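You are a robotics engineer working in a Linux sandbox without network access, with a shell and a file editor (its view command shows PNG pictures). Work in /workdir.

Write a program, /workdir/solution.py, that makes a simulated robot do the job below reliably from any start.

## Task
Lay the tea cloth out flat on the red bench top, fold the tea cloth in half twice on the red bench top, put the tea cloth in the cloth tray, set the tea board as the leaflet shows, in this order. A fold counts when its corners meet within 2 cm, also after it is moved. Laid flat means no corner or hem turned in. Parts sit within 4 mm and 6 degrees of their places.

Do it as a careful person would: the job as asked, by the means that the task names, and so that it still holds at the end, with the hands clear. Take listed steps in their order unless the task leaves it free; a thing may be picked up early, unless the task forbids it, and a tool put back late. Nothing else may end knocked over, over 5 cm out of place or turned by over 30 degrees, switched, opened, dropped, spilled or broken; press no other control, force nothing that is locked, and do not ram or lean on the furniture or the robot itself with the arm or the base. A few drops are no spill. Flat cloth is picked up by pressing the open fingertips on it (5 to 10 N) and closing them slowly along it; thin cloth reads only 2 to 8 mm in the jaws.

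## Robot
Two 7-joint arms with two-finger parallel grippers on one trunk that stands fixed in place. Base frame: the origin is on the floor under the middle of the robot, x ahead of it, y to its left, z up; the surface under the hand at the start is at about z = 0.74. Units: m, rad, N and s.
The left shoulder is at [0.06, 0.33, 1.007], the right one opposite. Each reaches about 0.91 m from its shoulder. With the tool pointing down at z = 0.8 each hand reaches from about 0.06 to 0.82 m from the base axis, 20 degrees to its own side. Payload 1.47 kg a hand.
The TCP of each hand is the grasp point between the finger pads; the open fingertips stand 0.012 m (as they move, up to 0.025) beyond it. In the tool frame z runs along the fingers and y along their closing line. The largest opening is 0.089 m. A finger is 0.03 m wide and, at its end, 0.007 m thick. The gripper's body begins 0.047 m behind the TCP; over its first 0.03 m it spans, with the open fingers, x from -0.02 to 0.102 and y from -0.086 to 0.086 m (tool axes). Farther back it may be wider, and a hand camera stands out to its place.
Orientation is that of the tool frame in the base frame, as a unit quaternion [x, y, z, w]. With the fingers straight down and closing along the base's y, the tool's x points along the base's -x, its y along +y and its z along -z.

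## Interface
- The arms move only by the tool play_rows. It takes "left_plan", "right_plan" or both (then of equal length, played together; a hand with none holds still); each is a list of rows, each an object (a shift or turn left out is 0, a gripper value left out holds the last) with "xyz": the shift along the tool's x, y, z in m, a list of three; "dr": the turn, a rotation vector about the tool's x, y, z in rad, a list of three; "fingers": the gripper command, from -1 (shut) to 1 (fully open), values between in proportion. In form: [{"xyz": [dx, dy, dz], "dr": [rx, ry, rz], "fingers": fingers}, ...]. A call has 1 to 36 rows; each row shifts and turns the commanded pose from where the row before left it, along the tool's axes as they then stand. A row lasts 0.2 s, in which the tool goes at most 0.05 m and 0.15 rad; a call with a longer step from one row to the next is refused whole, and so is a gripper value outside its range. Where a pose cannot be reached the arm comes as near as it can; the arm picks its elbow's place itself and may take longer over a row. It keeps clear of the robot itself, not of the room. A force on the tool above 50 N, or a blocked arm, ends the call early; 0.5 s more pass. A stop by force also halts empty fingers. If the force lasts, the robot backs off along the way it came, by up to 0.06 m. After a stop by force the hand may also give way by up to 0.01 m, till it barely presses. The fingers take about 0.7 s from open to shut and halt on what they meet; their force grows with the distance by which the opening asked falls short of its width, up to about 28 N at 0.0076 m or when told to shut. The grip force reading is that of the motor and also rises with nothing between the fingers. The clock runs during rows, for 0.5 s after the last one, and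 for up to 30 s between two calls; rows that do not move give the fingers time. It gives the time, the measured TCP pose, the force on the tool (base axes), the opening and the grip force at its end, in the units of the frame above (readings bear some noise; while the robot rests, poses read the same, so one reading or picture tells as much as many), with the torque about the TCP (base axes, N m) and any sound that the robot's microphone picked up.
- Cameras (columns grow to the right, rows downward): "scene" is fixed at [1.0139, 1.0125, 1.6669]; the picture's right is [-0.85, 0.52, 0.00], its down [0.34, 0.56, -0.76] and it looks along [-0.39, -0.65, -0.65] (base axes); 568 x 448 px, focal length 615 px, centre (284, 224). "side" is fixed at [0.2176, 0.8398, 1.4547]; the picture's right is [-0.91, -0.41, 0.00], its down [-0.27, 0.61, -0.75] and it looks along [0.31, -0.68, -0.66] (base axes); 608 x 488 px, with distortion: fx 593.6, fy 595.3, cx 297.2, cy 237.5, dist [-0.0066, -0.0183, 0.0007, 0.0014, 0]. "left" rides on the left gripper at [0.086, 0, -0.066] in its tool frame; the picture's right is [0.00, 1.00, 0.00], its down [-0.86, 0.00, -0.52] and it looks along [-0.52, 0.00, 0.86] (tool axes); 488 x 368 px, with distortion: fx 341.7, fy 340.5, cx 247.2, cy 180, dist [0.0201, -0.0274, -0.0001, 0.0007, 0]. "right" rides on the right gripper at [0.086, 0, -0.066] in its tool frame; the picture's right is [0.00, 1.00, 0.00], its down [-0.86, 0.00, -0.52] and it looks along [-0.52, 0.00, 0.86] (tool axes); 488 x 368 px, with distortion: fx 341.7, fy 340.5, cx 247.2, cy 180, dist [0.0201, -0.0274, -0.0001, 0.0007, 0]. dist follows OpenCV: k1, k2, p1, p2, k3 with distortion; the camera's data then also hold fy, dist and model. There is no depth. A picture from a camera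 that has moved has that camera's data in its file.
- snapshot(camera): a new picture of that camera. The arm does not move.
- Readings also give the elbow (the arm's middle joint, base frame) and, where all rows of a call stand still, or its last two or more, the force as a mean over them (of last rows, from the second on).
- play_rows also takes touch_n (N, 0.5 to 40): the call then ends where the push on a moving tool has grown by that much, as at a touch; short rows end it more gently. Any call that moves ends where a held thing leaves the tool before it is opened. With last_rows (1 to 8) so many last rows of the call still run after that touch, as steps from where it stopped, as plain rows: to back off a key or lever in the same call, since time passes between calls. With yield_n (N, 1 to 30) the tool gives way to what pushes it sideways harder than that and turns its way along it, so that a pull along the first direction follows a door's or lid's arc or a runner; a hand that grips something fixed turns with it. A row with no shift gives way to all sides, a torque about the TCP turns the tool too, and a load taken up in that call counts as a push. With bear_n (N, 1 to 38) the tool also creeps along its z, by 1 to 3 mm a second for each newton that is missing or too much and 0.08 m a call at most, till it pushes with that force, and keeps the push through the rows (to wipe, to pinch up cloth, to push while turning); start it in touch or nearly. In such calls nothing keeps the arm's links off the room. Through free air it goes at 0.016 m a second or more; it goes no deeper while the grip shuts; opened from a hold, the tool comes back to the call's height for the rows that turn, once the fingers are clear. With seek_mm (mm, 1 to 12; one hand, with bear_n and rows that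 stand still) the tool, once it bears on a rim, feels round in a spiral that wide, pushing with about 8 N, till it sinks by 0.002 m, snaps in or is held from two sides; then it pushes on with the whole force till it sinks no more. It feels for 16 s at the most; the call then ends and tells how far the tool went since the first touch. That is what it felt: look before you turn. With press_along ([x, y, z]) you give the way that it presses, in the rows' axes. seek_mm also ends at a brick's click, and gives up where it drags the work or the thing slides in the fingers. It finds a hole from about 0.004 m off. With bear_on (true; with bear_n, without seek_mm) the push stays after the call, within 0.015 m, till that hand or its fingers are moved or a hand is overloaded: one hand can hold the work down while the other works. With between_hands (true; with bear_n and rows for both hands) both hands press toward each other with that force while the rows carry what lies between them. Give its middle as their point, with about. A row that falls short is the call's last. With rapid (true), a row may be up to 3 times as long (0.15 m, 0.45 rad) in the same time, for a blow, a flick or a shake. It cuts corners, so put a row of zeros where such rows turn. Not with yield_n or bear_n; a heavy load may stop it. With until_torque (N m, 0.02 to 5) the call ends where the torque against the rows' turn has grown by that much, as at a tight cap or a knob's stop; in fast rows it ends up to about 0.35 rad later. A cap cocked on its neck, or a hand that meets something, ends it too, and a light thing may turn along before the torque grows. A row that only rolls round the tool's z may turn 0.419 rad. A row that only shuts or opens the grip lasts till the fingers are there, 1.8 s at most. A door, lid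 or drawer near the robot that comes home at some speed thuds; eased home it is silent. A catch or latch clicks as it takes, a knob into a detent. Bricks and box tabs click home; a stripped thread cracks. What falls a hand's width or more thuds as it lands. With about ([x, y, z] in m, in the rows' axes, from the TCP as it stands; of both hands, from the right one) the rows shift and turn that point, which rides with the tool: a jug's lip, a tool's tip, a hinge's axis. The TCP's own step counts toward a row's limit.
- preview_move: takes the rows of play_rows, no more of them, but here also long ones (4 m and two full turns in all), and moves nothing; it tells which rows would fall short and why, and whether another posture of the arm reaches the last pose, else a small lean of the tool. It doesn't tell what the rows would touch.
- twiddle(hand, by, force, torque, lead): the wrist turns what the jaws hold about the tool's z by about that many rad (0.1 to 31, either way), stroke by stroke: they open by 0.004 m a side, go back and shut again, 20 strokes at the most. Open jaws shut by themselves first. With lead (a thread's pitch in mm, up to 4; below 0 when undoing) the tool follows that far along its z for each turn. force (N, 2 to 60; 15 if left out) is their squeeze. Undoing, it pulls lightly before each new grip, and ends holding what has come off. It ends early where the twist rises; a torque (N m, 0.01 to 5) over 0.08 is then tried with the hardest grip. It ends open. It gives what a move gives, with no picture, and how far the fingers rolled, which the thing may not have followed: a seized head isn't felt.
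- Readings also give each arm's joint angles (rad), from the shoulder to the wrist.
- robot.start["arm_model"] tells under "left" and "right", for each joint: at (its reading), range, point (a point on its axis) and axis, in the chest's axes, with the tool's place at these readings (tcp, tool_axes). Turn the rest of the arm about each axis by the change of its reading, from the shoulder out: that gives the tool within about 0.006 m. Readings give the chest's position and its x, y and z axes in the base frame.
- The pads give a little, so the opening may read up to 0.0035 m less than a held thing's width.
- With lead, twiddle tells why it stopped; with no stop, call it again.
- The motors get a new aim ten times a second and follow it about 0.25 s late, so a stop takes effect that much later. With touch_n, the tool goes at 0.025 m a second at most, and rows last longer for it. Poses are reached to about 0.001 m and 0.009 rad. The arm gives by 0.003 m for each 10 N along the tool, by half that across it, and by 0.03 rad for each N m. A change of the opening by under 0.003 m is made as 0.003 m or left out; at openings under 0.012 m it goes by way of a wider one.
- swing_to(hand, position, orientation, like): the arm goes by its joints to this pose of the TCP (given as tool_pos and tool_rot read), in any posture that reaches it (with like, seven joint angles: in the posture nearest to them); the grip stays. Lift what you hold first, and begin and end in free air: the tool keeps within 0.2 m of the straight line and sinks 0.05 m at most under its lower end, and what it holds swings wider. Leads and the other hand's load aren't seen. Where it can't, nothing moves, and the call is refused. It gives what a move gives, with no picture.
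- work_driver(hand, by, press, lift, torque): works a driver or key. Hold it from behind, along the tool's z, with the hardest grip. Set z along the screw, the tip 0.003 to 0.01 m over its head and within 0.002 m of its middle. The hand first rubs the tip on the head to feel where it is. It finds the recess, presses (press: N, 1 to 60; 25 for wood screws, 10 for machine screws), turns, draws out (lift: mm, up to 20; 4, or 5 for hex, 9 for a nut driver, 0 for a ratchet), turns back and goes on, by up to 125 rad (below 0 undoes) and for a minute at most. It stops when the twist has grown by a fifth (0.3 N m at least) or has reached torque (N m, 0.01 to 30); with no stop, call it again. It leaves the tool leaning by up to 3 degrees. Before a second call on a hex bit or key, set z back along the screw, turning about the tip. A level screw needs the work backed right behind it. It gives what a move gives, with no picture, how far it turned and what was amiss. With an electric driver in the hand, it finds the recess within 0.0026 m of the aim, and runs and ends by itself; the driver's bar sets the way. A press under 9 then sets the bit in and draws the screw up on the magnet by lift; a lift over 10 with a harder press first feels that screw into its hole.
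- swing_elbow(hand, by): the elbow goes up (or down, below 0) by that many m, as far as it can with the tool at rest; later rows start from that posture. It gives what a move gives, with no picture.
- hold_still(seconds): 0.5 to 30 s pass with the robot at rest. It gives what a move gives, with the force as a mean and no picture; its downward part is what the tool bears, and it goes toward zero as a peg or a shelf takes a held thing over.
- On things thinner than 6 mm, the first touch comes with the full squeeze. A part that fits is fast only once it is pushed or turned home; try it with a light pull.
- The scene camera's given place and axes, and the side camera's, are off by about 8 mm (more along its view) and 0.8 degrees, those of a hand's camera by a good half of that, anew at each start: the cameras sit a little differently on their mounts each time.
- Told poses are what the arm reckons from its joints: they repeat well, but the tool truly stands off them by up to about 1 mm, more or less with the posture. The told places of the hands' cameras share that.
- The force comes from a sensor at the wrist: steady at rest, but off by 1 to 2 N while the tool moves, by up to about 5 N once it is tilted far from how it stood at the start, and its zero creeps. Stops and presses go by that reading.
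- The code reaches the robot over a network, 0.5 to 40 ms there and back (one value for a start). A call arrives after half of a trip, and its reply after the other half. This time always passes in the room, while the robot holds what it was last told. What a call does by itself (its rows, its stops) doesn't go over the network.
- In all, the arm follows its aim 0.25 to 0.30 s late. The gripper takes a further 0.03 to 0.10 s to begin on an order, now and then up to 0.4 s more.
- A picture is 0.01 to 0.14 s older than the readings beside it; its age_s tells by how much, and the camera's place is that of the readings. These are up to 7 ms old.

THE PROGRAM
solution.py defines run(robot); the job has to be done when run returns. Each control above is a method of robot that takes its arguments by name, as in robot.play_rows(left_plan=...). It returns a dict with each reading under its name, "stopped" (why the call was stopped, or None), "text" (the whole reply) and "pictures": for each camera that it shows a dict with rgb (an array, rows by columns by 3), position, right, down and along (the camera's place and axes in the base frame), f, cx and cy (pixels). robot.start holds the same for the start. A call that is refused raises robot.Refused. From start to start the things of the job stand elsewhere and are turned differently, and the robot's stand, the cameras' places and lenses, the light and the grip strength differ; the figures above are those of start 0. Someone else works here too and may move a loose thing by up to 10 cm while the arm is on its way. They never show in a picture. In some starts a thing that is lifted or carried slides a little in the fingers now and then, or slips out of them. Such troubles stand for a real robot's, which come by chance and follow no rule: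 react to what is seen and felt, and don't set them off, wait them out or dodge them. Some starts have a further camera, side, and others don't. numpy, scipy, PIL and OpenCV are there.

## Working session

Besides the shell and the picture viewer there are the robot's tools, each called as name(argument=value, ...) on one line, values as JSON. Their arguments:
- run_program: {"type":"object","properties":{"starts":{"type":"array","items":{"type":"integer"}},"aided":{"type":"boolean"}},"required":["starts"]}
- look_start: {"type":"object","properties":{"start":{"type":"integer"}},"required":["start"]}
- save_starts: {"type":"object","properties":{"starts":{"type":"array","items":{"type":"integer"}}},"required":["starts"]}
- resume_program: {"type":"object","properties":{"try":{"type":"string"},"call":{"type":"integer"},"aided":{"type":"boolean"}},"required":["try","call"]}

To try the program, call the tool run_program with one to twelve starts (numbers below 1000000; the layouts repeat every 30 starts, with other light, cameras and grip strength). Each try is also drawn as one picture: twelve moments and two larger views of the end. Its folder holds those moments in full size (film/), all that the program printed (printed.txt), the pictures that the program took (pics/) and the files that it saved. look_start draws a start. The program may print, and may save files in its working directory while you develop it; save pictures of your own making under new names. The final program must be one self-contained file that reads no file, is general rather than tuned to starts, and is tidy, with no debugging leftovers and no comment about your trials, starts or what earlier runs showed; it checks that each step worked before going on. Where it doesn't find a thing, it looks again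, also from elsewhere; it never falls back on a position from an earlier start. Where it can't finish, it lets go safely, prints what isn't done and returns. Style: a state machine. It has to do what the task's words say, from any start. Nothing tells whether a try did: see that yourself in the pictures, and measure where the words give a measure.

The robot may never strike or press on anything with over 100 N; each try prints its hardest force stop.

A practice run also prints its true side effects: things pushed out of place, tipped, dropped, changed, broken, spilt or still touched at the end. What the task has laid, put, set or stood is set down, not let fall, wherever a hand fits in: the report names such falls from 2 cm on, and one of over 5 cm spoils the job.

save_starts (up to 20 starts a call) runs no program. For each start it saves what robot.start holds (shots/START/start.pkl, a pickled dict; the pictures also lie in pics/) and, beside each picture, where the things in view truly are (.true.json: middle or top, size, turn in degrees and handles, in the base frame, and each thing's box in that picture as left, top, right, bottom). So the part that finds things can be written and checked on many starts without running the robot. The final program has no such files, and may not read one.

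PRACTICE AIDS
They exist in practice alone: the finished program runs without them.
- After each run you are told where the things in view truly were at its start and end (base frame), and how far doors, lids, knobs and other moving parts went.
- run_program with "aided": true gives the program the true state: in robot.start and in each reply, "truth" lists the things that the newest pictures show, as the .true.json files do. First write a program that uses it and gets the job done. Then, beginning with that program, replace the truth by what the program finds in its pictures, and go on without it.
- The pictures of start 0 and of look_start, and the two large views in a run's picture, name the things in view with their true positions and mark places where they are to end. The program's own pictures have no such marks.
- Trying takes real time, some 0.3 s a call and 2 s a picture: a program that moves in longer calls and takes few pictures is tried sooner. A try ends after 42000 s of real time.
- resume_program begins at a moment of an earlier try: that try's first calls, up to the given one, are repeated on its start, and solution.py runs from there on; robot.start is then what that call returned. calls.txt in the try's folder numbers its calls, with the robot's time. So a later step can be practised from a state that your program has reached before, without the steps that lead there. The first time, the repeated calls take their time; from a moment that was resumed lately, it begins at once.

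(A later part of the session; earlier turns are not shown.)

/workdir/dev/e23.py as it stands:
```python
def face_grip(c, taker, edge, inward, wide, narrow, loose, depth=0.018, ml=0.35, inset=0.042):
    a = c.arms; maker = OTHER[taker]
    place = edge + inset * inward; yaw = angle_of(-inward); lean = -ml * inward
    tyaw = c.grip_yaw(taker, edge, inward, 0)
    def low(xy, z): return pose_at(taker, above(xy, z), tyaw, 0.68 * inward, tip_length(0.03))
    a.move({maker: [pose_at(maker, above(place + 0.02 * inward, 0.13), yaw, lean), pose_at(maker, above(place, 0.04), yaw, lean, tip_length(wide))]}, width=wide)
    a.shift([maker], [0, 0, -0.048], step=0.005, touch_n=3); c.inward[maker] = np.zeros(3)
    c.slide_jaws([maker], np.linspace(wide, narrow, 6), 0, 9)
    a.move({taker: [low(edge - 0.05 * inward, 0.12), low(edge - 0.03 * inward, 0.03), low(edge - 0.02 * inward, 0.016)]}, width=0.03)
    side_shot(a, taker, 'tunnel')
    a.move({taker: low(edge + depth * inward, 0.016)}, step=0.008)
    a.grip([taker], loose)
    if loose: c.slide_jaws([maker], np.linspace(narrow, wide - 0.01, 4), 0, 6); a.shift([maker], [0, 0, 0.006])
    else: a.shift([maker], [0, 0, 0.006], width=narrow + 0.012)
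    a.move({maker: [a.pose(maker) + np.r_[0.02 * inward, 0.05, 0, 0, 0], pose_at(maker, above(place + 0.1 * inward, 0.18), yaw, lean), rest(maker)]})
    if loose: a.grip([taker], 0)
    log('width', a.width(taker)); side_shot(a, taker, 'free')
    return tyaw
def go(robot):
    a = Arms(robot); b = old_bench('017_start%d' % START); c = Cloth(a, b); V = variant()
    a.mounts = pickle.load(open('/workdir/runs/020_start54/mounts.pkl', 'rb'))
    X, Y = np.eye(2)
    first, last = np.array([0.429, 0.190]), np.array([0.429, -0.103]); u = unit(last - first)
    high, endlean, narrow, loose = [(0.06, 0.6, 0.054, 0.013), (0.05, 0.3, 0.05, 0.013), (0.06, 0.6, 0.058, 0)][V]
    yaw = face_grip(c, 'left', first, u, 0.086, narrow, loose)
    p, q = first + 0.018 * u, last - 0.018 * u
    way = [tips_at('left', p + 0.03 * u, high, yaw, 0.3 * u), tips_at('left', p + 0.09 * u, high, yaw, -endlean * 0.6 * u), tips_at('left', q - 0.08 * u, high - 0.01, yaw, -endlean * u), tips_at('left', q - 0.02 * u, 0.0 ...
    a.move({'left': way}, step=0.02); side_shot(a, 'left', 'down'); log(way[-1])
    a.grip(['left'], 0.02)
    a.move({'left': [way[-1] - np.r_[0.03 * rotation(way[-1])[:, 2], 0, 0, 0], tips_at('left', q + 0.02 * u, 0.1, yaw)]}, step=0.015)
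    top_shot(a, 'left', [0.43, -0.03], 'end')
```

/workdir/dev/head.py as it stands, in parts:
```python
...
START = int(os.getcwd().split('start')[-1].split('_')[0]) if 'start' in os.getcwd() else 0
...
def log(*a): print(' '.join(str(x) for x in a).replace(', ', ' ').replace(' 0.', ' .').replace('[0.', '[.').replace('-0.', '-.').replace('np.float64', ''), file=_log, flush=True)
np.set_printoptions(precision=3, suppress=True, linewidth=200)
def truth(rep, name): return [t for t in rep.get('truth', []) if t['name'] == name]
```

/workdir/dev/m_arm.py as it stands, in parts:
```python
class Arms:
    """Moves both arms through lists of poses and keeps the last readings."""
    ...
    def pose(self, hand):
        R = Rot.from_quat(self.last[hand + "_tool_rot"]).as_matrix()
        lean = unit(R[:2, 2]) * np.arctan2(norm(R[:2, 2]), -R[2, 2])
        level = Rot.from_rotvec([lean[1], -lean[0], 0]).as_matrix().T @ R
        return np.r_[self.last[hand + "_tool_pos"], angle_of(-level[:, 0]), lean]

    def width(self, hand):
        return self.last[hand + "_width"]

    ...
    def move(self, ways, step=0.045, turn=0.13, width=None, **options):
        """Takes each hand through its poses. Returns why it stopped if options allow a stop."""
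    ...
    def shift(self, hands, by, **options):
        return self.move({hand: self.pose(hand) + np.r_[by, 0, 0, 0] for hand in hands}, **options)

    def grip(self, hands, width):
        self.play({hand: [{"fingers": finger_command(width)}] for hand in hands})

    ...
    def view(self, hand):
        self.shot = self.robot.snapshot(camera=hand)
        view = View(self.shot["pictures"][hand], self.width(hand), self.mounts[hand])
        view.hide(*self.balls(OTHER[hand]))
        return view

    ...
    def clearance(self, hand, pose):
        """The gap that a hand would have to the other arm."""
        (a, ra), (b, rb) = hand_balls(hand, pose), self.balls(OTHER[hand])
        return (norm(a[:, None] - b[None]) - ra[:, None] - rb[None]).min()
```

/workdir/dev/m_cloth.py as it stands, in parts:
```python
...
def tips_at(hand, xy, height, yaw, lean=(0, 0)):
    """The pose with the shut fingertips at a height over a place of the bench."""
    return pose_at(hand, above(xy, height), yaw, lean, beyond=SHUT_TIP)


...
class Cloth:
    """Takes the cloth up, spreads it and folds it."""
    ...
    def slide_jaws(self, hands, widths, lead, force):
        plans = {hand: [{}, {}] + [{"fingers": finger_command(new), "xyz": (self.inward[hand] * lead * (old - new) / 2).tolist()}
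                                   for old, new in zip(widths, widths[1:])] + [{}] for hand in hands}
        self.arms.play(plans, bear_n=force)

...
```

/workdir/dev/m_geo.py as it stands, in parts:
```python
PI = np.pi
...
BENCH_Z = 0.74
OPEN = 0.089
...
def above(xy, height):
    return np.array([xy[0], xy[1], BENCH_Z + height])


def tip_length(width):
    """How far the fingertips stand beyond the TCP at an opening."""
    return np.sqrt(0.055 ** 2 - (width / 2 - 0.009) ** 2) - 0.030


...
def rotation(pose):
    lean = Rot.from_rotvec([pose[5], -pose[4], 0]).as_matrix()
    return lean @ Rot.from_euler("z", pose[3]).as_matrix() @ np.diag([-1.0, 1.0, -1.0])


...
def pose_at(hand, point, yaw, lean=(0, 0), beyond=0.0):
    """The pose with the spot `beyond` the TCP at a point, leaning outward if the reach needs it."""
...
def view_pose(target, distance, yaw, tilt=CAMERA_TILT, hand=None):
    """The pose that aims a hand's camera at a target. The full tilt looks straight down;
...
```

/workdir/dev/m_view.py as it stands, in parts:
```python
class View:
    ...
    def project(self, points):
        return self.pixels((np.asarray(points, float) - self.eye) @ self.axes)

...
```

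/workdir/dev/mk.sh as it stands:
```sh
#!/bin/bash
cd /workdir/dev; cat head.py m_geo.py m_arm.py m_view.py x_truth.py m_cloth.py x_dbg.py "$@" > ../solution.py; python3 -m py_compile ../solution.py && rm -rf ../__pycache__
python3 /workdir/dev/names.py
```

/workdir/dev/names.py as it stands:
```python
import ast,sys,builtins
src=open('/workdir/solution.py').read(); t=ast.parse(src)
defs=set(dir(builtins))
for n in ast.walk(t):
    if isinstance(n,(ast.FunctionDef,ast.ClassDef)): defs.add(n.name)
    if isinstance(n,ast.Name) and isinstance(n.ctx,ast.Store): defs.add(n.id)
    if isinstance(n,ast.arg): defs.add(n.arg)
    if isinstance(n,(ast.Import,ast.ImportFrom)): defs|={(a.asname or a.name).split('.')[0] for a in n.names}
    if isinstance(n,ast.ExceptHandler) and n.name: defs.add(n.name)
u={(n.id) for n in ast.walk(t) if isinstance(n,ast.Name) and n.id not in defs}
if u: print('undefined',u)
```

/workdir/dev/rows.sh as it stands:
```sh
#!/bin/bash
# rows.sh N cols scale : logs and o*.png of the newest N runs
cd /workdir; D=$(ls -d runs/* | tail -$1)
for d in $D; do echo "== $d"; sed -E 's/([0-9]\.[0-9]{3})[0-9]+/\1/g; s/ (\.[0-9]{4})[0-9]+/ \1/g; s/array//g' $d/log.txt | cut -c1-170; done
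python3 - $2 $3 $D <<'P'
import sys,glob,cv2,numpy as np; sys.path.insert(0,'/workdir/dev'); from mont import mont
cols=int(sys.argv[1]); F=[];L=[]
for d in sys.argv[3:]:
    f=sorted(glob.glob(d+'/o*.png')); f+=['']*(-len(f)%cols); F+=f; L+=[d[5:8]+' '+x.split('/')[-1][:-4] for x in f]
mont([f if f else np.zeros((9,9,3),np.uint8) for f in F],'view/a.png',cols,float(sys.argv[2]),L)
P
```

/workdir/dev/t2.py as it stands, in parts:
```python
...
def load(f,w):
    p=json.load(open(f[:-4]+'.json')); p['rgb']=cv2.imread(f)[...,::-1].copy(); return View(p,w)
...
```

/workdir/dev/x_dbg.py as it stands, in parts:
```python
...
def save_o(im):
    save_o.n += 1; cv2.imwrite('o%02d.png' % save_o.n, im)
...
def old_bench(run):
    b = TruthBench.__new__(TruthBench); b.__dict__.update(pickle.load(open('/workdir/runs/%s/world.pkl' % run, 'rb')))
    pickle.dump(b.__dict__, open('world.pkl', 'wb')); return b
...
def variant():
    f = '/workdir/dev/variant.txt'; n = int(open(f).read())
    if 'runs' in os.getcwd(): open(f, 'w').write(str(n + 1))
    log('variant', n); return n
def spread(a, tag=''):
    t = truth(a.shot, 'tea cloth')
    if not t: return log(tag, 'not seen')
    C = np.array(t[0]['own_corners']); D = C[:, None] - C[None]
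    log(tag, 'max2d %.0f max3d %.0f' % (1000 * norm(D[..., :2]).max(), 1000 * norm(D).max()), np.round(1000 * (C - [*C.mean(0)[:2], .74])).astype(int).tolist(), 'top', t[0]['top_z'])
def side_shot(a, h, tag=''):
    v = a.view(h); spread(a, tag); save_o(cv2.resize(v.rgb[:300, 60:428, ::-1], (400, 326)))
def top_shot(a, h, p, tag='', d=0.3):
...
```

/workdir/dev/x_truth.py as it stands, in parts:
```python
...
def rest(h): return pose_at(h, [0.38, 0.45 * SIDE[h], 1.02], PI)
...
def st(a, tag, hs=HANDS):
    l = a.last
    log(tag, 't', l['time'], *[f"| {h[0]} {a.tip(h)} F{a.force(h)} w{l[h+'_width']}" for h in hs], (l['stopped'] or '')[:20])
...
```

View /workdir/view/a.png

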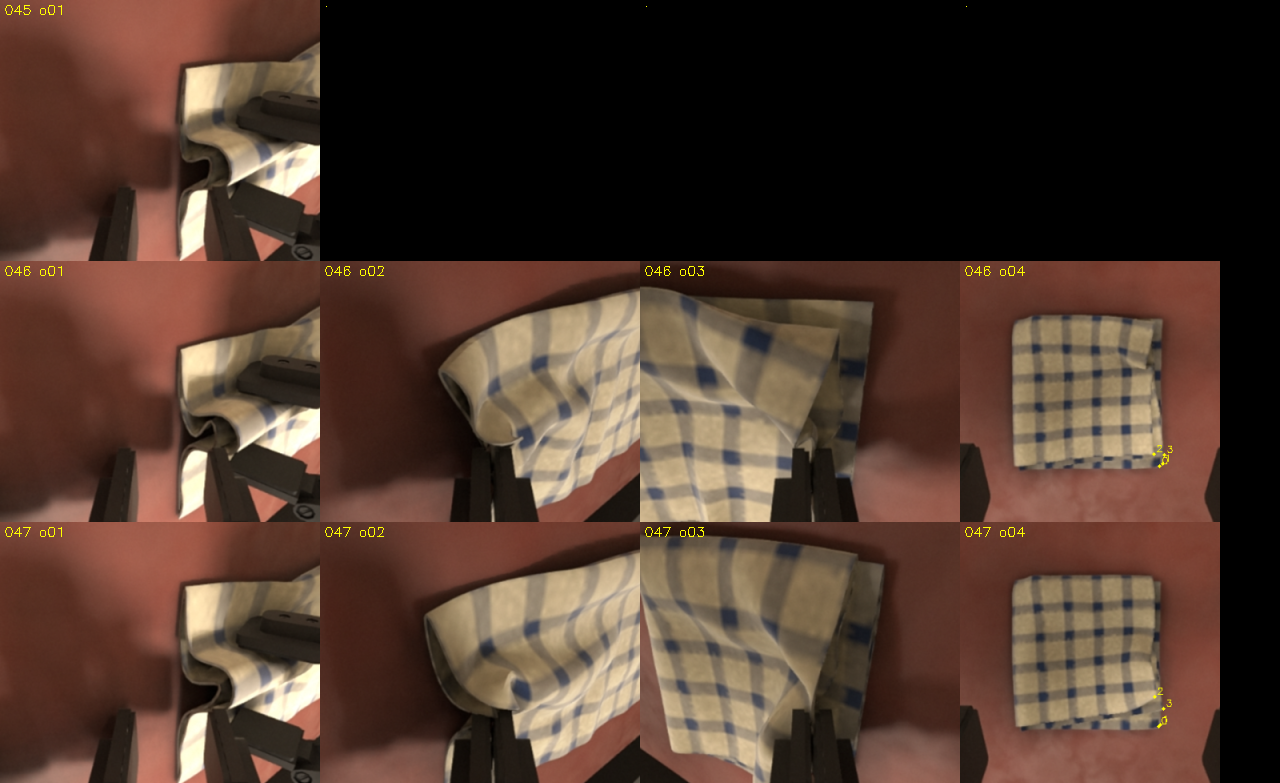

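```bash
cd /workdir
python3 - <<'E'
s=open('dev/e23.py').read()
s=s.replace("""    if loose: c.slide_jaws([maker], np.linspace(narrow, wide - 0.01, 4), 0, 6); a.shift([maker], [0, 0, 0.006])
    else: a.shift([maker], [0, 0, 0.006], width=narrow + 0.012)
    a.move({maker: [a.pose(maker) + np.r_[0.02 * inward, 0.05, 0, 0, 0], pose_at(maker, above(place + 0.1 * inward, 0.18), yaw, lean), rest(maker)]})
""","""    up = a.pose(maker) + np.r_[0.02 * inward, 0.05, 0, 0, 0]
    a.shift([maker], [0, 0, 0.006], width=narrow + 0.012, rapid=False)
    a.move({maker: up}, rapid=False)
    a.move({maker: [up, pose_at(maker, above(place + 0.1 * inward, 0.18), yaw, lean), rest(maker)]})
""")
s=s.replace("high, endlean, narrow, loose = [(0.06, 0.6, 0.054, 0.013), (0.05, 0.3, 0.05, 0.013), (0.06, 0.6, 0.058, 0)][V]","high, endlean, narrow, loose, ml, inset = [(0.05, 0.4, 0.066, 0.013, 0.35, 0.042), (0.05, 0.4, 0.063, 0, 0.35, 0.042), (0.05, 0.4, 0.058, 0.013, 0.25, 0.055), (0.05, 0.4, 0.07, 0, 0.35, 0.042)][V]")
s=s.replace("0.086, narrow, loose)","0.086, narrow, loose, ml=ml, inset=inset)")
s=s.replace("side_shot(a, 'left', 'down'); log(way[-1])","pass")
s+="""    place = last - 0.022 * u + [0.035, 0]
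    a.move({'left': [tips_at('left', place, z, -PI / 2) for z in (0.1, 0.035)]}, width=0.014)
    a.shift(['left'], [0, 0, -0.04], step=0.005, touch_n=2)
    c.inward['left'] = rotation(a.pose('left')).T @ np.r_[X, 0]
    c.slide_jaws(['left'], np.linspace(0.014, 0.086, 10), 1, 4)
    a.shift(['left'], [0, 0, 0.04], step=0.02, rapid=False)
    top_shot(a, 'left', [0.43, -0.03], 'smoothed')
"""
open('dev/e23.py','w').write(s)
E
echo 0 > dev/variant.txt; dev/mk.sh e23.py; python3 dev/mock.py 54 2>&1 | grep -a -E "gap|calls|Error|^\["
```

```text
calls 20 time 49.6
```

resume_program(try="runs/033_start54", call=158, aided=true)

```text
start 54: the program ran to its end; ended at 366 s after 23 calls; force stops 0; side effects: none; picture: runs/048_start54/film.png
truly, at the start (base frame, m): tea cloth middle [0.564, 0.074, 0.756], its own corners [[0.572, 0.166, 0.745], [0.509, 0.107, 0.742], [0.489, 0.039, 0.751], [0.618, 0.04, 0.741]], 25% lying open; red bench top top [0.675, 0.08, 0.74], turned -90.0 degrees; tray top [0.604, 0.427, 0.745], turned -98.0 degrees; tea board middle [0.38, 0.402, 0.751], turned -89.0 degrees; brewing pot middle [0.358, -0.353, 0.771], turned -105.0 degrees; leaf caddy middle [0.76, -0.22, 0.772], turned 23.0 degrees; tasting cup middle [0.332, 0.196, 0.759], turned 97.0 degrees; tasting cup middle [0.605, -0.215, 0.759], turned 14.0 degrees; tasting cup middle [0.357, 0.045, 0.759], turned -95.0 degrees; tasting cup middle [0.635, -0.443, 0.759], turned -17.0 degrees; tea strainer middle [0.478, -0.196, 0.762], turned -110.0 degrees; pot lid middle [0.369, -0.26, 0.755], turned 165.0 degrees; cloth tray middle [0.604, 0.427, 0.749], turned -98.0 degrees
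truly, at the end (base frame, m): tea cloth middle [0.407, -0.036, 0.746], its own corners [[0.324, -0.09, 0.749], [0.324, -0.094, 0.741], [0.327, -0.047, 0.745], [0.321, -0.088, 0.754]], 28% lying open; red bench top top [0.675, 0.08, 0.74], turned -90.0 degrees; tray top [0.604, 0.427, 0.745], turned -98.0 degrees; tea board middle [0.38, 0.402, 0.751], turned -89.0 degrees; brewing pot middle [0.358, -0.353, 0.771], turned -105.0 degrees; leaf caddy middle [0.76, -0.22, 0.772], turned 23.0 degrees; tasting cup middle [0.331, 0.582, 0.759], turned 166.0 degrees; tasting cup middle [0.605, -0.215, 0.759], turned 14.0 degrees; tasting cup middle [0.449, -0.275, 0.759], turned -123.0 degrees; tasting cup middle [0.635, -0.443, 0.759], turned -17.0 degrees; tea strainer middle [0.478, -0.196, 0.762], turned -110.0 degrees; pot lid middle [0.369, -0.26, 0.755], turned 165.0 degrees
```

resume_program(try="runs/033_start54", call=158, aided=true)

```text
start 54: the program ran to its end; ended at 356 s after 22 calls; force stops 0; side effects: none; picture: runs/049_start54/film.png
truly, at the start (base frame, m): tea cloth middle [0.564, 0.074, 0.756], its own corners [[0.572, 0.166, 0.745], [0.509, 0.107, 0.742], [0.489, 0.039, 0.751], [0.618, 0.04, 0.741]], 25% lying open; red bench top top [0.675, 0.08, 0.74], turned -90.0 degrees; tray top [0.604, 0.427, 0.745], turned -98.0 degrees; tea board middle [0.38, 0.402, 0.751], turned -89.0 degrees; brewing pot middle [0.358, -0.353, 0.771], turned -105.0 degrees; leaf caddy middle [0.76, -0.22, 0.772], turned 23.0 degrees; tasting cup middle [0.332, 0.196, 0.759], turned 97.0 degrees; tasting cup middle [0.605, -0.215, 0.759], turned 14.0 degrees; tasting cup middle [0.357, 0.045, 0.759], turned -95.0 degrees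; tasting cup middle [0.635, -0.443, 0.759], turned -17.0 degrees; tea strainer middle [0.478, -0.196, 0.762], turned -110.0 degrees; pot lid middle [0.369, -0.26, 0.755], turned 165.0 degrees; cloth tray middle [0.604, 0.427, 0.749], turned -98.0 degrees
truly, at the end (base frame, m): tea cloth middle [0.422, -0.043, 0.744], its own corners [[0.346, -0.104, 0.748], [0.347, -0.109, 0.741], [0.346, -0.1, 0.75], [0.351, -0.11, 0.75]], 27% lying open; red bench top top [0.675, 0.08, 0.74], turned -90.0 degrees; tray top [0.604, 0.427, 0.745], turned -98.0 degrees; tea board middle [0.38, 0.402, 0.751], turned -89.0 degrees; brewing pot middle [0.358, -0.353, 0.771], turned -105.0 degrees; leaf caddy middle [0.76, -0.22, 0.772], turned 23.0 degrees; tasting cup middle [0.331, 0.582, 0.759], turned 166.0 degrees; tasting cup middle [0.605, -0.215, 0.759], turned 14.0 degrees; tasting cup middle [0.449, -0.275, 0.759], turned -123.0 degrees; tasting cup middle [0.635, -0.443, 0.759], turned -17.0 degrees; tea strainer middle [0.478, -0.196, 0.762], turned -110.0 degrees; pot lid middle [0.369, -0.26, 0.755], turned 165.0 degrees
```

resume_program(try="runs/033_start54", call=158, aided=true)

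```text
start 54: the program ran to its end; ended at 357 s after 23 calls; force stops 0; side effects: none; picture: runs/050_start54/film.png
truly, at the start (base frame, m): tea cloth middle [0.564, 0.074, 0.756], its own corners [[0.572, 0.166, 0.745], [0.509, 0.107, 0.742], [0.489, 0.039, 0.751], [0.618, 0.04, 0.741]], 25% lying open; red bench top top [0.675, 0.08, 0.74], turned -90.0 degrees; tray top [0.604, 0.427, 0.745], turned -98.0 degrees; tea board middle [0.38, 0.402, 0.751], turned -89.0 degrees; brewing pot middle [0.358, -0.353, 0.771], turned -105.0 degrees; leaf caddy middle [0.76, -0.22, 0.772], turned 23.0 degrees; tasting cup middle [0.332, 0.196, 0.759], turned 97.0 degrees; tasting cup middle [0.605, -0.215, 0.759], turned 14.0 degrees; tasting cup middle [0.357, 0.045, 0.759], turned -95.0 degrees; tasting cup middle [0.635, -0.443, 0.759], turned -17.0 degrees; tea strainer middle [0.478, -0.196, 0.762], turned -110.0 degrees; pot lid middle [0.369, -0.26, 0.755], turned 165.0 degrees; cloth tray middle [0.604, 0.427, 0.749], turned -98.0 degrees
truly, at the end (base frame, m): tea cloth middle [0.413, -0.035, 0.745], its own corners [[0.329, -0.079, 0.748], [0.329, -0.084, 0.741], [0.334, -0.09, 0.747], [0.335, -0.1, 0.746]], 27% lying open; red bench top top [0.675, 0.08, 0.74], turned -90.0 degrees; tray top [0.604, 0.427, 0.745], turned -98.0 degrees; tea board middle [0.38, 0.402, 0.751], turned -89.0 degrees; brewing pot middle [0.358, -0.353, 0.771], turned -105.0 degrees; leaf caddy middle [0.76, -0.22, 0.772], turned 23.0 degrees; tasting cup middle [0.331, 0.582, 0.759], turned 166.0 degrees; tasting cup middle [0.605, -0.215, 0.759], turned 14.0 degrees; tasting cup middle [0.449, -0.275, 0.759], turned -123.0 degrees; tasting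 cup middle [0.635, -0.443, 0.759], turned -17.0 degrees; tea strainer middle [0.478, -0.196, 0.762], turned -110.0 degrees; pot lid middle [0.369, -0.26, 0.755], turned 165.0 degrees
```

resume_program(try="runs/033_start54", call=158, aided=true)

```text
start 54: the program ran to its end; ended at 354 s after 22 calls; force stops 0; side effects: none; picture: runs/051_start54/film.png
truly, at the start (base frame, m): tea cloth middle [0.564, 0.074, 0.756], its own corners [[0.572, 0.166, 0.745], [0.509, 0.107, 0.742], [0.489, 0.039, 0.751], [0.618, 0.04, 0.741]], 25% lying open; red bench top top [0.675, 0.08, 0.74], turned -90.0 degrees; tray top [0.604, 0.427, 0.745], turned -98.0 degrees; tea board middle [0.38, 0.402, 0.751], turned -89.0 degrees; brewing pot middle [0.358, -0.353, 0.771], turned -105.0 degrees; leaf caddy middle [0.76, -0.22, 0.772], turned 23.0 degrees; tasting cup middle [0.332, 0.196, 0.759], turned 97.0 degrees; tasting cup middle [0.605, -0.215, 0.759], turned 14.0 degrees; tasting cup middle [0.357, 0.045, 0.759], turned -95.0 degrees; tasting cup middle [0.635, -0.443, 0.759], turned -17.0 degrees; tea strainer middle [0.478, -0.196, 0.762], turned -110.0 degrees; pot lid middle [0.369, -0.26, 0.755], turned 165.0 degrees; cloth tray middle [0.604, 0.427, 0.749], turned -98.0 degrees
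truly, at the end (base frame, m): tea cloth middle [0.421, 0.045, 0.743], its own corners [[0.345, -0.096, 0.749], [0.346, -0.1, 0.741], [0.356, 0.19, 0.741], [0.358, 0.193, 0.742]], 50% lying open; red bench top top [0.675, 0.08, 0.74], turned -90.0 degrees; tray top [0.604, 0.427, 0.745], turned -98.0 degrees; tea board middle [0.38, 0.402, 0.751], turned -89.0 degrees; brewing pot middle [0.358, -0.353, 0.771], turned -105.0 degrees; leaf caddy middle [0.76, -0.22, 0.772], turned 23.0 degrees; tasting cup middle [0.331, 0.582, 0.759], turned 166.0 degrees; tasting cup middle [0.605, -0.215, 0.759], turned 14.0 degrees; tasting cup middle [0.449, -0.275, 0.759], turned -123.0 degrees; tasting cup middle [0.635, -0.443, 0.759], turned -17.0 degrees; tea strainer middle [0.478, -0.196, 0.762], turned -110.0 degrees; pot lid middle [0.369, -0.26, 0.755], turned 165.0 degrees
```

```bash
cd /workdir; dev/rows.sh 4 4 0.7
```

```text
== runs/048_start54
variant 0
tunnel max2d 293 max3d 293 [[-8 -143 9] [-7 -147 1] [7 144 1] [9 146 2]] top .768
width .0029
free max2d 299 max3d 299 [[-10 -145 9] [-8 -150 1] [8 146 3] [10 148 7]] top .77
end max2d 43 max3d 44 [[-6 -8 10] [-5 -12 1] [-2 30 7] [12 -11 15]] top .775
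smoothed max2d 47 max3d 47 [[0 -10 9] [0 -14 1] [3 33 5] [-3 -8 14]] top .773
== runs/049_start54
variant 1
tunnel max2d 294 max3d 294 [[-4 -143 8] [-3 -148 1] [3 144 1] [3 146 2]] top .765
width .0112
free max2d 296 max3d 296 [[-6 -145 9] [-5 -149 1] [7 146 1] [5 148 2]] top .768
end max2d 8 max3d 12 [[-3 3 9] [-3 -2 1] [3 3 10] [2 -4 10]] top .756
smoothed max2d 11 max3d 13 [[-2 2 8] [-1 -3 1] [-2 6 10] [4 -4 10]] top .754
== runs/050_start54
variant 2
tunnel max2d 292 max3d 292 [[-6 -142 8] [-4 -147 1] [4 143 1] [5 145 3]] top .767
width .0044
free max2d 300 max3d 300 [[-12 -146 8] [-11 -150 1] [16 146 1] [9 149 12]] top .772
end max2d 22 max3d 22 [[-6 8 9] [-5 4 1] [5 -2 7] [5 -11 6]] top .763
smoothed max2d 22 max3d 22 [[-3 9 8] [-3 4 1] [2 -2 7] [3 -12 6]] top .763
== runs/051_start54
variant 3
tunnel max2d 296 max3d 296 [[0 -144 9] [1 -148 1] [0 145 1] [0 148 2]] top .755
width .0
free max2d 298 max3d 298 [[-2 -145 9] [-1 -149 1] [0 146 1] [4 149 2]] top .757
end max2d 298 max3d 298 [[-1 -145 9] [0 -149 1] [-1 146 1] [1 149 2]] top .756
smoothed max2d 293 max3d 293 [[-6 -143 9] [-5 -147 1] [5 143 1] [7 146 2]] top .754
```

View /workdir/view/a.png

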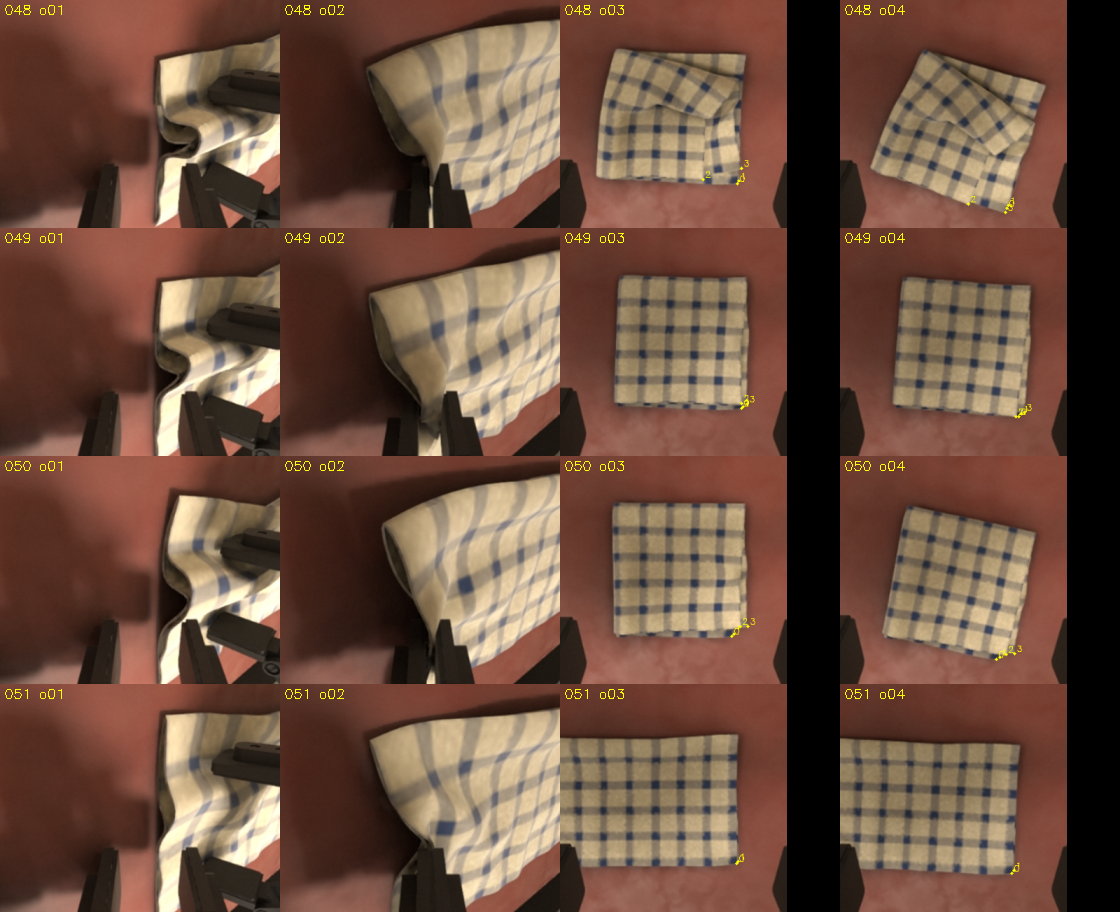

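```bash
cd /workdir
sed -n '140,160p' runs/033_start54/calls.txt | tr '\n' ';'
cat > dev/e24.py <<'E'
def go(robot):
    a = Arms(robot); b = old_bench('017_start%d' % START); c = Cloth(a, b)
    a.mounts = pickle.load(open('/workdir/runs/020_start54/mounts.pkl', 'rb'))
    X, Y = np.eye(2)
    st(a, 'start'); a.grip(['right'], 0.016); p = a.pose('right')
    a.move({'right': [p - np.r_[0.03 * rotation(p)[:, 2], 0, 0, 0], tips_at('right', [0.5, -0.12], 0.13, PI / 2), view_pose(above([0.42, 0.12], 0.04), 0.3, PI / 2 + 0.9, 0.0)]})
    a.grip(['right'], OPEN)
    for xy, z, lean, yaw in (([0.48, 0.16], 0.07, 0.6, 0), ([0.46, 0.145], 0.11, 0.4, 0), ([0.47, 0.10], 0.135, 0.3, 0.4), ([0.48, 0.05], 0.135, 0.3, 0.9), ([0.42, 0.08], 0.18, 0.2, 0.5), ([0.40, 0.13], 0.18, 0.2, 0.0)):
        a.move({'left': tips_at('left', xy, z, -PI / 2 - yaw, -lean * X)}, step=0.02)
        side_shot(a, 'right', str((xy, z))); log(np.array(truth(a.shot, 'tea cloth')[0]['own_corners']).round(3).tolist())
E
dev/mk.sh e24.py; python3 dev/mock.py 54 2>&1 | grep -a -E "gap|calls|Error"
```

```text
140 265.4 s play_rows;141 269.7 s play_rows;142 272.1 s play_rows;143 274.7 s play_rows;144 282.0 s play_rows;145 283.3 s play_rows;146 287.4 s play_rows;147 287.4 s snapshot;148 290.9 s play_rows;149 291.9 s play_rows;150 294.4 s play_rows;151 297.6 s play_rows;152 300.7 s play_rows;153 304.2 s play_rows;154 304.2 s snapshot;155 307.4 s play_rows;156 309.7 s play_rows;157 309.7 s snapshot;158 312.5 s play_rows;159 318.6 s play_rows;160 321.0 s play_rows;calls 11 time 26.3
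```

resume_program(try="runs/033_start54", call=148, aided=true)

```text
start 54: the program ran to its end; ended at 300 s after 6 calls; force stops 0; side effects: tc cloth is still touched; picture: runs/052_start54/film.png
truly, at the start (base frame, m): tea cloth middle [0.564, 0.074, 0.756], its own corners [[0.572, 0.166, 0.745], [0.509, 0.107, 0.742], [0.489, 0.039, 0.751], [0.618, 0.04, 0.741]], 25% lying open; red bench top top [0.675, 0.08, 0.74], turned -90.0 degrees; tray top [0.604, 0.427, 0.745], turned -98.0 degrees; tea board middle [0.38, 0.402, 0.751], turned -89.0 degrees; brewing pot middle [0.358, -0.353, 0.771], turned -105.0 degrees; leaf caddy middle [0.76, -0.22, 0.772], turned 23.0 degrees; tasting cup middle [0.332, 0.196, 0.759], turned 97.0 degrees; tasting cup middle [0.605, -0.215, 0.759], turned 14.0 degrees; tasting cup middle [0.357, 0.045, 0.759], turned -95.0 degrees; tasting cup middle [0.635, -0.443, 0.759], turned -17.0 degrees; tea strainer middle [0.478, -0.196, 0.762], turned -110.0 degrees; pot lid middle [0.369, -0.26, 0.755], turned 165.0 degrees; cloth tray middle [0.604, 0.427, 0.749], turned -98.0 degrees
truly, at the end (base frame, m): tea cloth middle [0.429, 0.038, 0.758], its own corners [[0.354, -0.099, 0.749], [0.355, -0.104, 0.741], [0.385, 0.193, 0.741], [0.387, 0.194, 0.743]], 43% lying open; red bench top top [0.675, 0.08, 0.74], turned -90.0 degrees; tray top [0.604, 0.427, 0.745], turned -98.0 degrees; tea board middle [0.38, 0.402, 0.751], turned -89.0 degrees; brewing pot middle [0.358, -0.353, 0.771], turned -105.0 degrees; leaf caddy middle [0.76, -0.22, 0.772], turned 23.0 degrees; tasting cup middle [0.331, 0.582, 0.759], turned 166.0 degrees; tasting cup middle [0.605, -0.215, 0.759], turned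 14.0 degrees; tasting cup middle [0.449, -0.275, 0.759], turned -123.0 degrees; tasting cup middle [0.635, -0.443, 0.759], turned -17.0 degrees; tea strainer middle [0.478, -0.196, 0.762], turned -110.0 degrees; pot lid middle [0.369, -0.26, 0.755], turned 165.0 degrees; cloth tray middle [0.604, 0.427, 0.749], turned -98.0 degrees; leaflet middle [0.875, 0.063, 0.873], turned -81.0 degrees
```

```bash
cd /workdir; dev/rows.sh 1 6 0.7
```

```text
== runs/052_start54
start t 290.9 | l [.484 .175 .76 ] F[-.7 -.7  1.5] w0.002 | r [ .485 -.093  .76 ] F[ 3.6  .  -.3] w0.002 
([.48 .16] .07) max2d 299 max3d 299 [[-12 -146 9] [-11 -150 1] [11 147 1] [13 148 2]] top .821
[[.354 -.101 .749] [.355 -.105 .741] [.377 .192 .741] [.379 .193 .742]]
SHORT left [ .47   .145  .873 -1.571 -.4   -.   ] [ .481  .152  .852 -1.574 -.5    .004] [-.661 1.234 1.492 1.674 -.829 1.745 2.562]
Traceback (most recent call last):
  File "solution.py" line 926 in run
    try: go(robot)
         ~~^^^^^^^
  File "solution.py" line 956 in go
    a.move({'left': tips_at('left' xy z -PI / 2 - yaw -lean * X)} step=0.02)
    ~~~~~~^^^^^^^^^^^^^^^^^^^^^^^^^^^^^^^^^^^^^^^^^^^^^^^^^^^^^^^^^^^^^^^^^^^^^^^
  File "solution.py" line 184 in move
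    raise Trouble("the %s hand fell short" % hand)
<run_path>.Trouble: the left hand fell short
```

View /workdir/view/a.png

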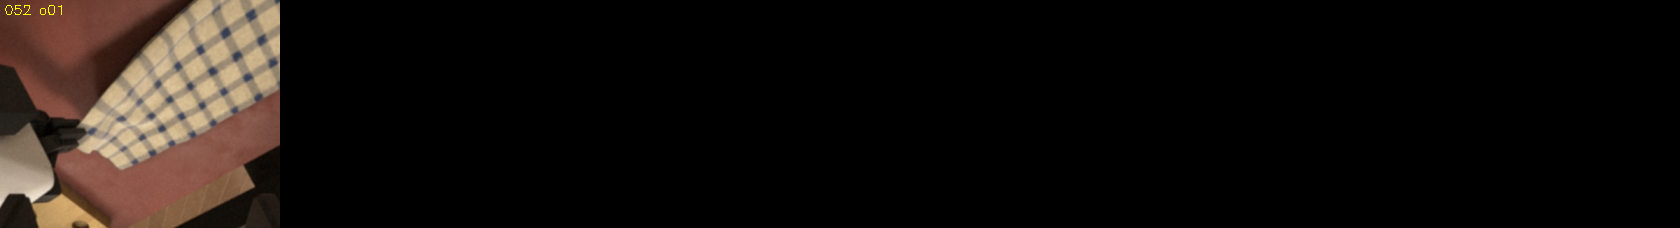

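```bash
cd /workdir; sed -i 's/view_pose(above(\[0.42, 0.12\], 0.04), 0.3, PI \/ 2 + 0.9, 0.0)/view_pose(above([0.41, 0.12], 0.05), 0.36, PI \/ 2, -0.35)/' dev/e24.py; sed -i "s/side_shot(a, 'right', str((xy, z)));/side_shot(a, 'right', str((xy, z))); save_o(a.view('left').rgb[::1, ::1, ::-1][:326, 44:444]);/" dev/e24.py; dev/mk.sh e24.py; python3 dev/mock.py 54 2>&1 | grep -a -E "gap|calls|Error"
```

```text
calls 11 time 25.700000000000003
```

resume_program(try="runs/033_start54", call=148, aided=true)

```text
start 54: the program ran to its end; ended at 305 s after 21 calls; force stops 0; side effects: tc cloth is still touched; picture: runs/053_start54/film.png
truly, at the start (base frame, m): tea cloth middle [0.564, 0.074, 0.756], its own corners [[0.572, 0.166, 0.745], [0.509, 0.107, 0.742], [0.489, 0.039, 0.751], [0.618, 0.04, 0.741]], 25% lying open; red bench top top [0.675, 0.08, 0.74], turned -90.0 degrees; tray top [0.604, 0.427, 0.745], turned -98.0 degrees; tea board middle [0.38, 0.402, 0.751], turned -89.0 degrees; brewing pot middle [0.358, -0.353, 0.771], turned -105.0 degrees; leaf caddy middle [0.76, -0.22, 0.772], turned 23.0 degrees; tasting cup middle [0.332, 0.196, 0.759], turned 97.0 degrees; tasting cup middle [0.605, -0.215, 0.759], turned 14.0 degrees; tasting cup middle [0.357, 0.045, 0.759], turned -95.0 degrees; tasting cup middle [0.635, -0.443, 0.759], turned -17.0 degrees; tea strainer middle [0.478, -0.196, 0.762], turned -110.0 degrees; pot lid middle [0.369, -0.26, 0.755], turned 165.0 degrees; cloth tray middle [0.604, 0.427, 0.749], turned -98.0 degrees
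truly, at the end (base frame, m): tea cloth middle [0.403, 0.056, 0.801], its own corners [[0.369, -0.064, 0.749], [0.371, -0.068, 0.741], [0.419, 0.147, 0.788], [0.422, 0.147, 0.799]], 27% lying open; red bench top top [0.675, 0.08, 0.74], turned -90.0 degrees; tray top [0.604, 0.427, 0.745], turned -98.0 degrees; tea board middle [0.38, 0.402, 0.751], turned -89.0 degrees; brewing pot middle [0.358, -0.353, 0.771], turned -105.0 degrees; leaf caddy middle [0.76, -0.22, 0.772], turned 23.0 degrees; tasting cup middle [0.331, 0.582, 0.759], turned 166.0 degrees; tasting cup middle [0.605, -0.215, 0.759], turned 14.0 degrees; tasting cup middle [0.449, -0.275, 0.759], turned -123.0 degrees; tasting cup middle [0.635, -0.443, 0.759], turned -17.0 degrees; tea strainer middle [0.478, -0.196, 0.762], turned -110.0 degrees; pot lid middle [0.369, -0.26, 0.755], turned 165.0 degrees; cloth tray middle [0.604, 0.427, 0.749], turned -98.0 degrees
```

```bash
cd /workdir; dev/rows.sh 1 6 0.65
```

```text
== runs/053_start54
start t 290.9 | l [.484 .175 .76 ] F[-.7 -.7  1.5] w0.002 | r [ .485 -.093  .76 ] F[ 3.6  .  -.3] w0.002 
([.48 .16] .07) max2d 299 max3d 299 [[-12 -146 9] [-11 -150 1] [11 147 1] [13 149 2]] top .821
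[[.354 -.101 .749] [.355 -.105 .741] [.377 .191 .741] [.379 .193 .742]]
([.46 .145] .11) max2d 292 max3d 292 [[-28 -140 9] [-27 -144 1] [26 143 1] [30 142 4]] top .862
[[.356 -.097 .749] [.357 -.101 .741] [.41 .186 .741] [.414 .185 .744]]
([.47 .1] .135) max2d 236 max3d 236 [[-56 -100 9] [-55 -104 1] [55 100 1] [57 103 11]] top .889
[[.356 -.097 .749] [.357 -.101 .741] [.467 .103 .741] [.469 .107 .751]]
([.48 .05] .135) max2d 196 max3d 196 [[-64 -71 9] [-63 -76 1] [62 75 2] [64 73 12]] top .892
[[.356 -.097 .749] [.357 -.102 .741] [.482 .049 .742] [.484 .048 .752]]
([.42 .08] .18) max2d 204 max3d 211 [[-40 -90 10] [-39 -94 1] [39 92 48] [39 94 58]] top .934
[[.36 -.097 .75] [.361 -.101 .741] [.44 .085 .788] [.439 .087 .798]]
([.4 .13] .18) max2d 221 max3d 228 [[-26 -104 9] [-24 -108 1] [25 106 48] [27 106 59]] top .933
[[.369 -.064 .749] [.371 -.068 .741] [.419 .147 .788] [.422 .147 .799]]
```

View /workdir/view/a.png

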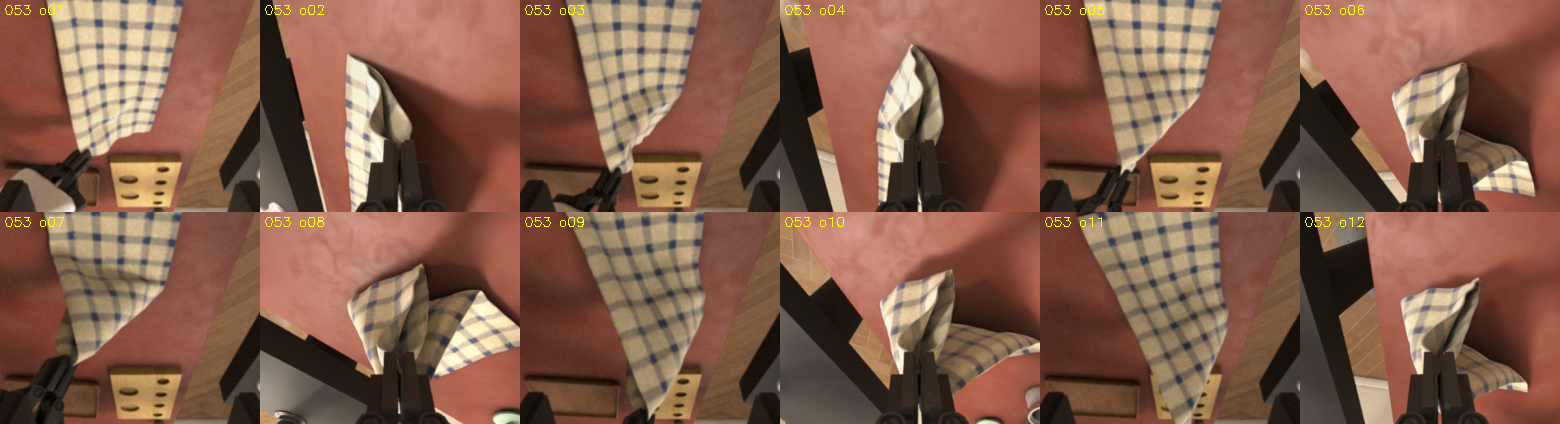

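```bash
cd /workdir
cat > dev/e25.py <<'E'
def overlay(a, h, y, tag):
    v = a.view(h); spread(a, tag); im = v.rgb[..., ::-1].copy(); C = np.array(truth(a.shot, 'tea cloth')[0]['own_corners']); log(C[2:].round(3).tolist())
    for x in np.arange(0.36, 0.501, 0.02):
        for z in np.arange(0, 0.101, 0.02): cv2.circle(im, tuple(v.project([x, y, BENCH_Z + z]).astype(int).tolist()), 1, (0, 255, 0) if abs(x - 0.42) > 0.001 else (0, 255, 255), -1)
    save_o(im[:326, 44:444])
def go(robot):
    a = Arms(robot); b = old_bench('017_start%d' % START); c = Cloth(a, b); V = variant()
    a.mounts = pickle.load(open('/workdir/runs/020_start54/mounts.pkl', 'rb'))
    X, Y = np.eye(2); u, v = -Y, X
    AB, CD = np.array([0.355, 0.192]), np.array([0.355, -0.102])
    lift, chord, gz, L, roll = [(0.085, 0.062, 0.032, 0.8, 0.55), (0.095, 0.055, 0.035, 0.85, 0.65), (0.075, 0.065, 0.026, 0.72, 0.4)][V]
    a.grip(['right'], 0.016); p = a.pose('right')
    R = AB + 0.077 * u
    a.move({'right': [p - np.r_[0.03 * rotation(p)[:, 2], 0, 0, 0], tips_at('right', [0.5, -0.1], 0.12, PI / 2, 0.3 * Y)]})
    def ridge(xy, z, k=0.4): return tips_at('right', xy, z, PI / 2, -0.5 * u - k * v)
    a.move({'left': tips_at('left', AB + 0.024 * u + 0.107 * v, 0.06, -PI / 2, -0.5 * v), 'right': ridge(R + 0.135 * v + 0.04 * u, 0.1)}, step=0.02)
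    a.grip(['right'], 0.045); log('gap', a.clearance('right', ridge(R + 0.11 * v + 0.008 * u, 0.025)))
    side_shot(a, 'right', 'ridge')
    a.move({'right': ridge(R + 0.11 * v + 0.008 * u, 0.025)}, step=0.015)
    a.grip(['right'], 0); log('width', a.width('right'))
    a.grip(['left'], 0.016); p = a.pose('left')
    yaw = PI - roll
    def take(xy, z, w=0.04): return pose_at('left', above(xy, z), yaw, L * u, tip_length(w))
    G = AB + np.sqrt(chord ** 2 - gz ** 2) * v
    a.move({'left': [p - np.r_[0.035 * rotation(p)[:, 2], 0, 0, 0], tips_at('left', AB + 0.13 * v - 0.05 * u, 0.13, -PI / 2 - 0.3, -0.2 * v + 0.3 * u), take(G - 0.05 * u, 0.1)]})
    a.move({'right': ridge(R + (0.11 - 0.5 * (lift - 0.05)) * v + 0.014 * u, lift - 0.025)}, step=0.015)
    a.move({'left': take(G - 0.04 * u, gz + 0.01)}, width=0.04); overlay(a, 'left', AB[1], 'raised')
    log('gap', a.clearance('left', take(G + 0.018 * u, gz - 0.005)))
    a.move({'left': [take(G - 0.02 * u, gz - 0.005), take(G + 0.018 * u, gz - 0.005)]}, step=0.01)
    a.grip(['left'], 0); log('width', a.width('left')); overlay(a, 'left', AB[1], 'shut')
    P = AB + chord * v + 0.016 * u; Q = CD + chord * v - 0.016 * u
    a.move({'left': tips_at('left', P, 0.024, PI, 0.7 * u), 'right': ridge(R + 0.122 * v, 0.018, 0.6)}, step=0.01)
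    a.grip(['right'], 0.02); p = a.pose('right')
    a.move({'right': [p - np.r_[0.035 * rotation(p)[:, 2], 0, 0, 0], ridge(R + 0.14 * v + 0.1 * u, 0.15, 0), rest('right')]}); side_shot(a, 'left', 'free')
    high, endlean = 0.05, 0.4
    way = [tips_at('left', P + 0.03 * u, high, PI, 0.3 * u), tips_at('left', P + 0.09 * u, high, PI, -endlean * 0.6 * u), tips_at('left', Q - 0.08 * u, high - 0.01, PI, -endlean * u), tips_at('left', Q - 0.02 * u, 0.024, PI, -endlean * u), tips_at('left', Q, 0.018, PI, -endlean * u)]
    a.move({'left': way}, step=0.02)
    a.grip(['left'], 0.02)
    a.move({'left': [way[-1] - np.r_[0.03 * rotation(way[-1])[:, 2], 0, 0, 0], tips_at('left', Q + 0.02 * u, 0.1, PI)]}, step=0.015)
    top_shot(a, 'left', [0.43, -0.03], 'end')
E
echo 0 > dev/variant.txt; dev/mk.sh e25.py; python3 dev/mock.py 54 2>&1 | grep -a -E "gap|calls|Error"; python3 - <<'E'
import numpy as np
from scipy.spatial.transform import Rotation as Rot
exec(open('/workdir/dev/m_geo.py').read())
print(rotation(np.r_[0,0,0,PI-.55,0,-.8]).round(2))
E
```

```text
gap .004703506862011472
gap .06817406412403415
calls 21 time 45.9
[[ 0.85 -0.52  0.  ]
 [-0.36 -0.59 -0.72]
 [ 0.37  0.61 -0.7 ]]
```

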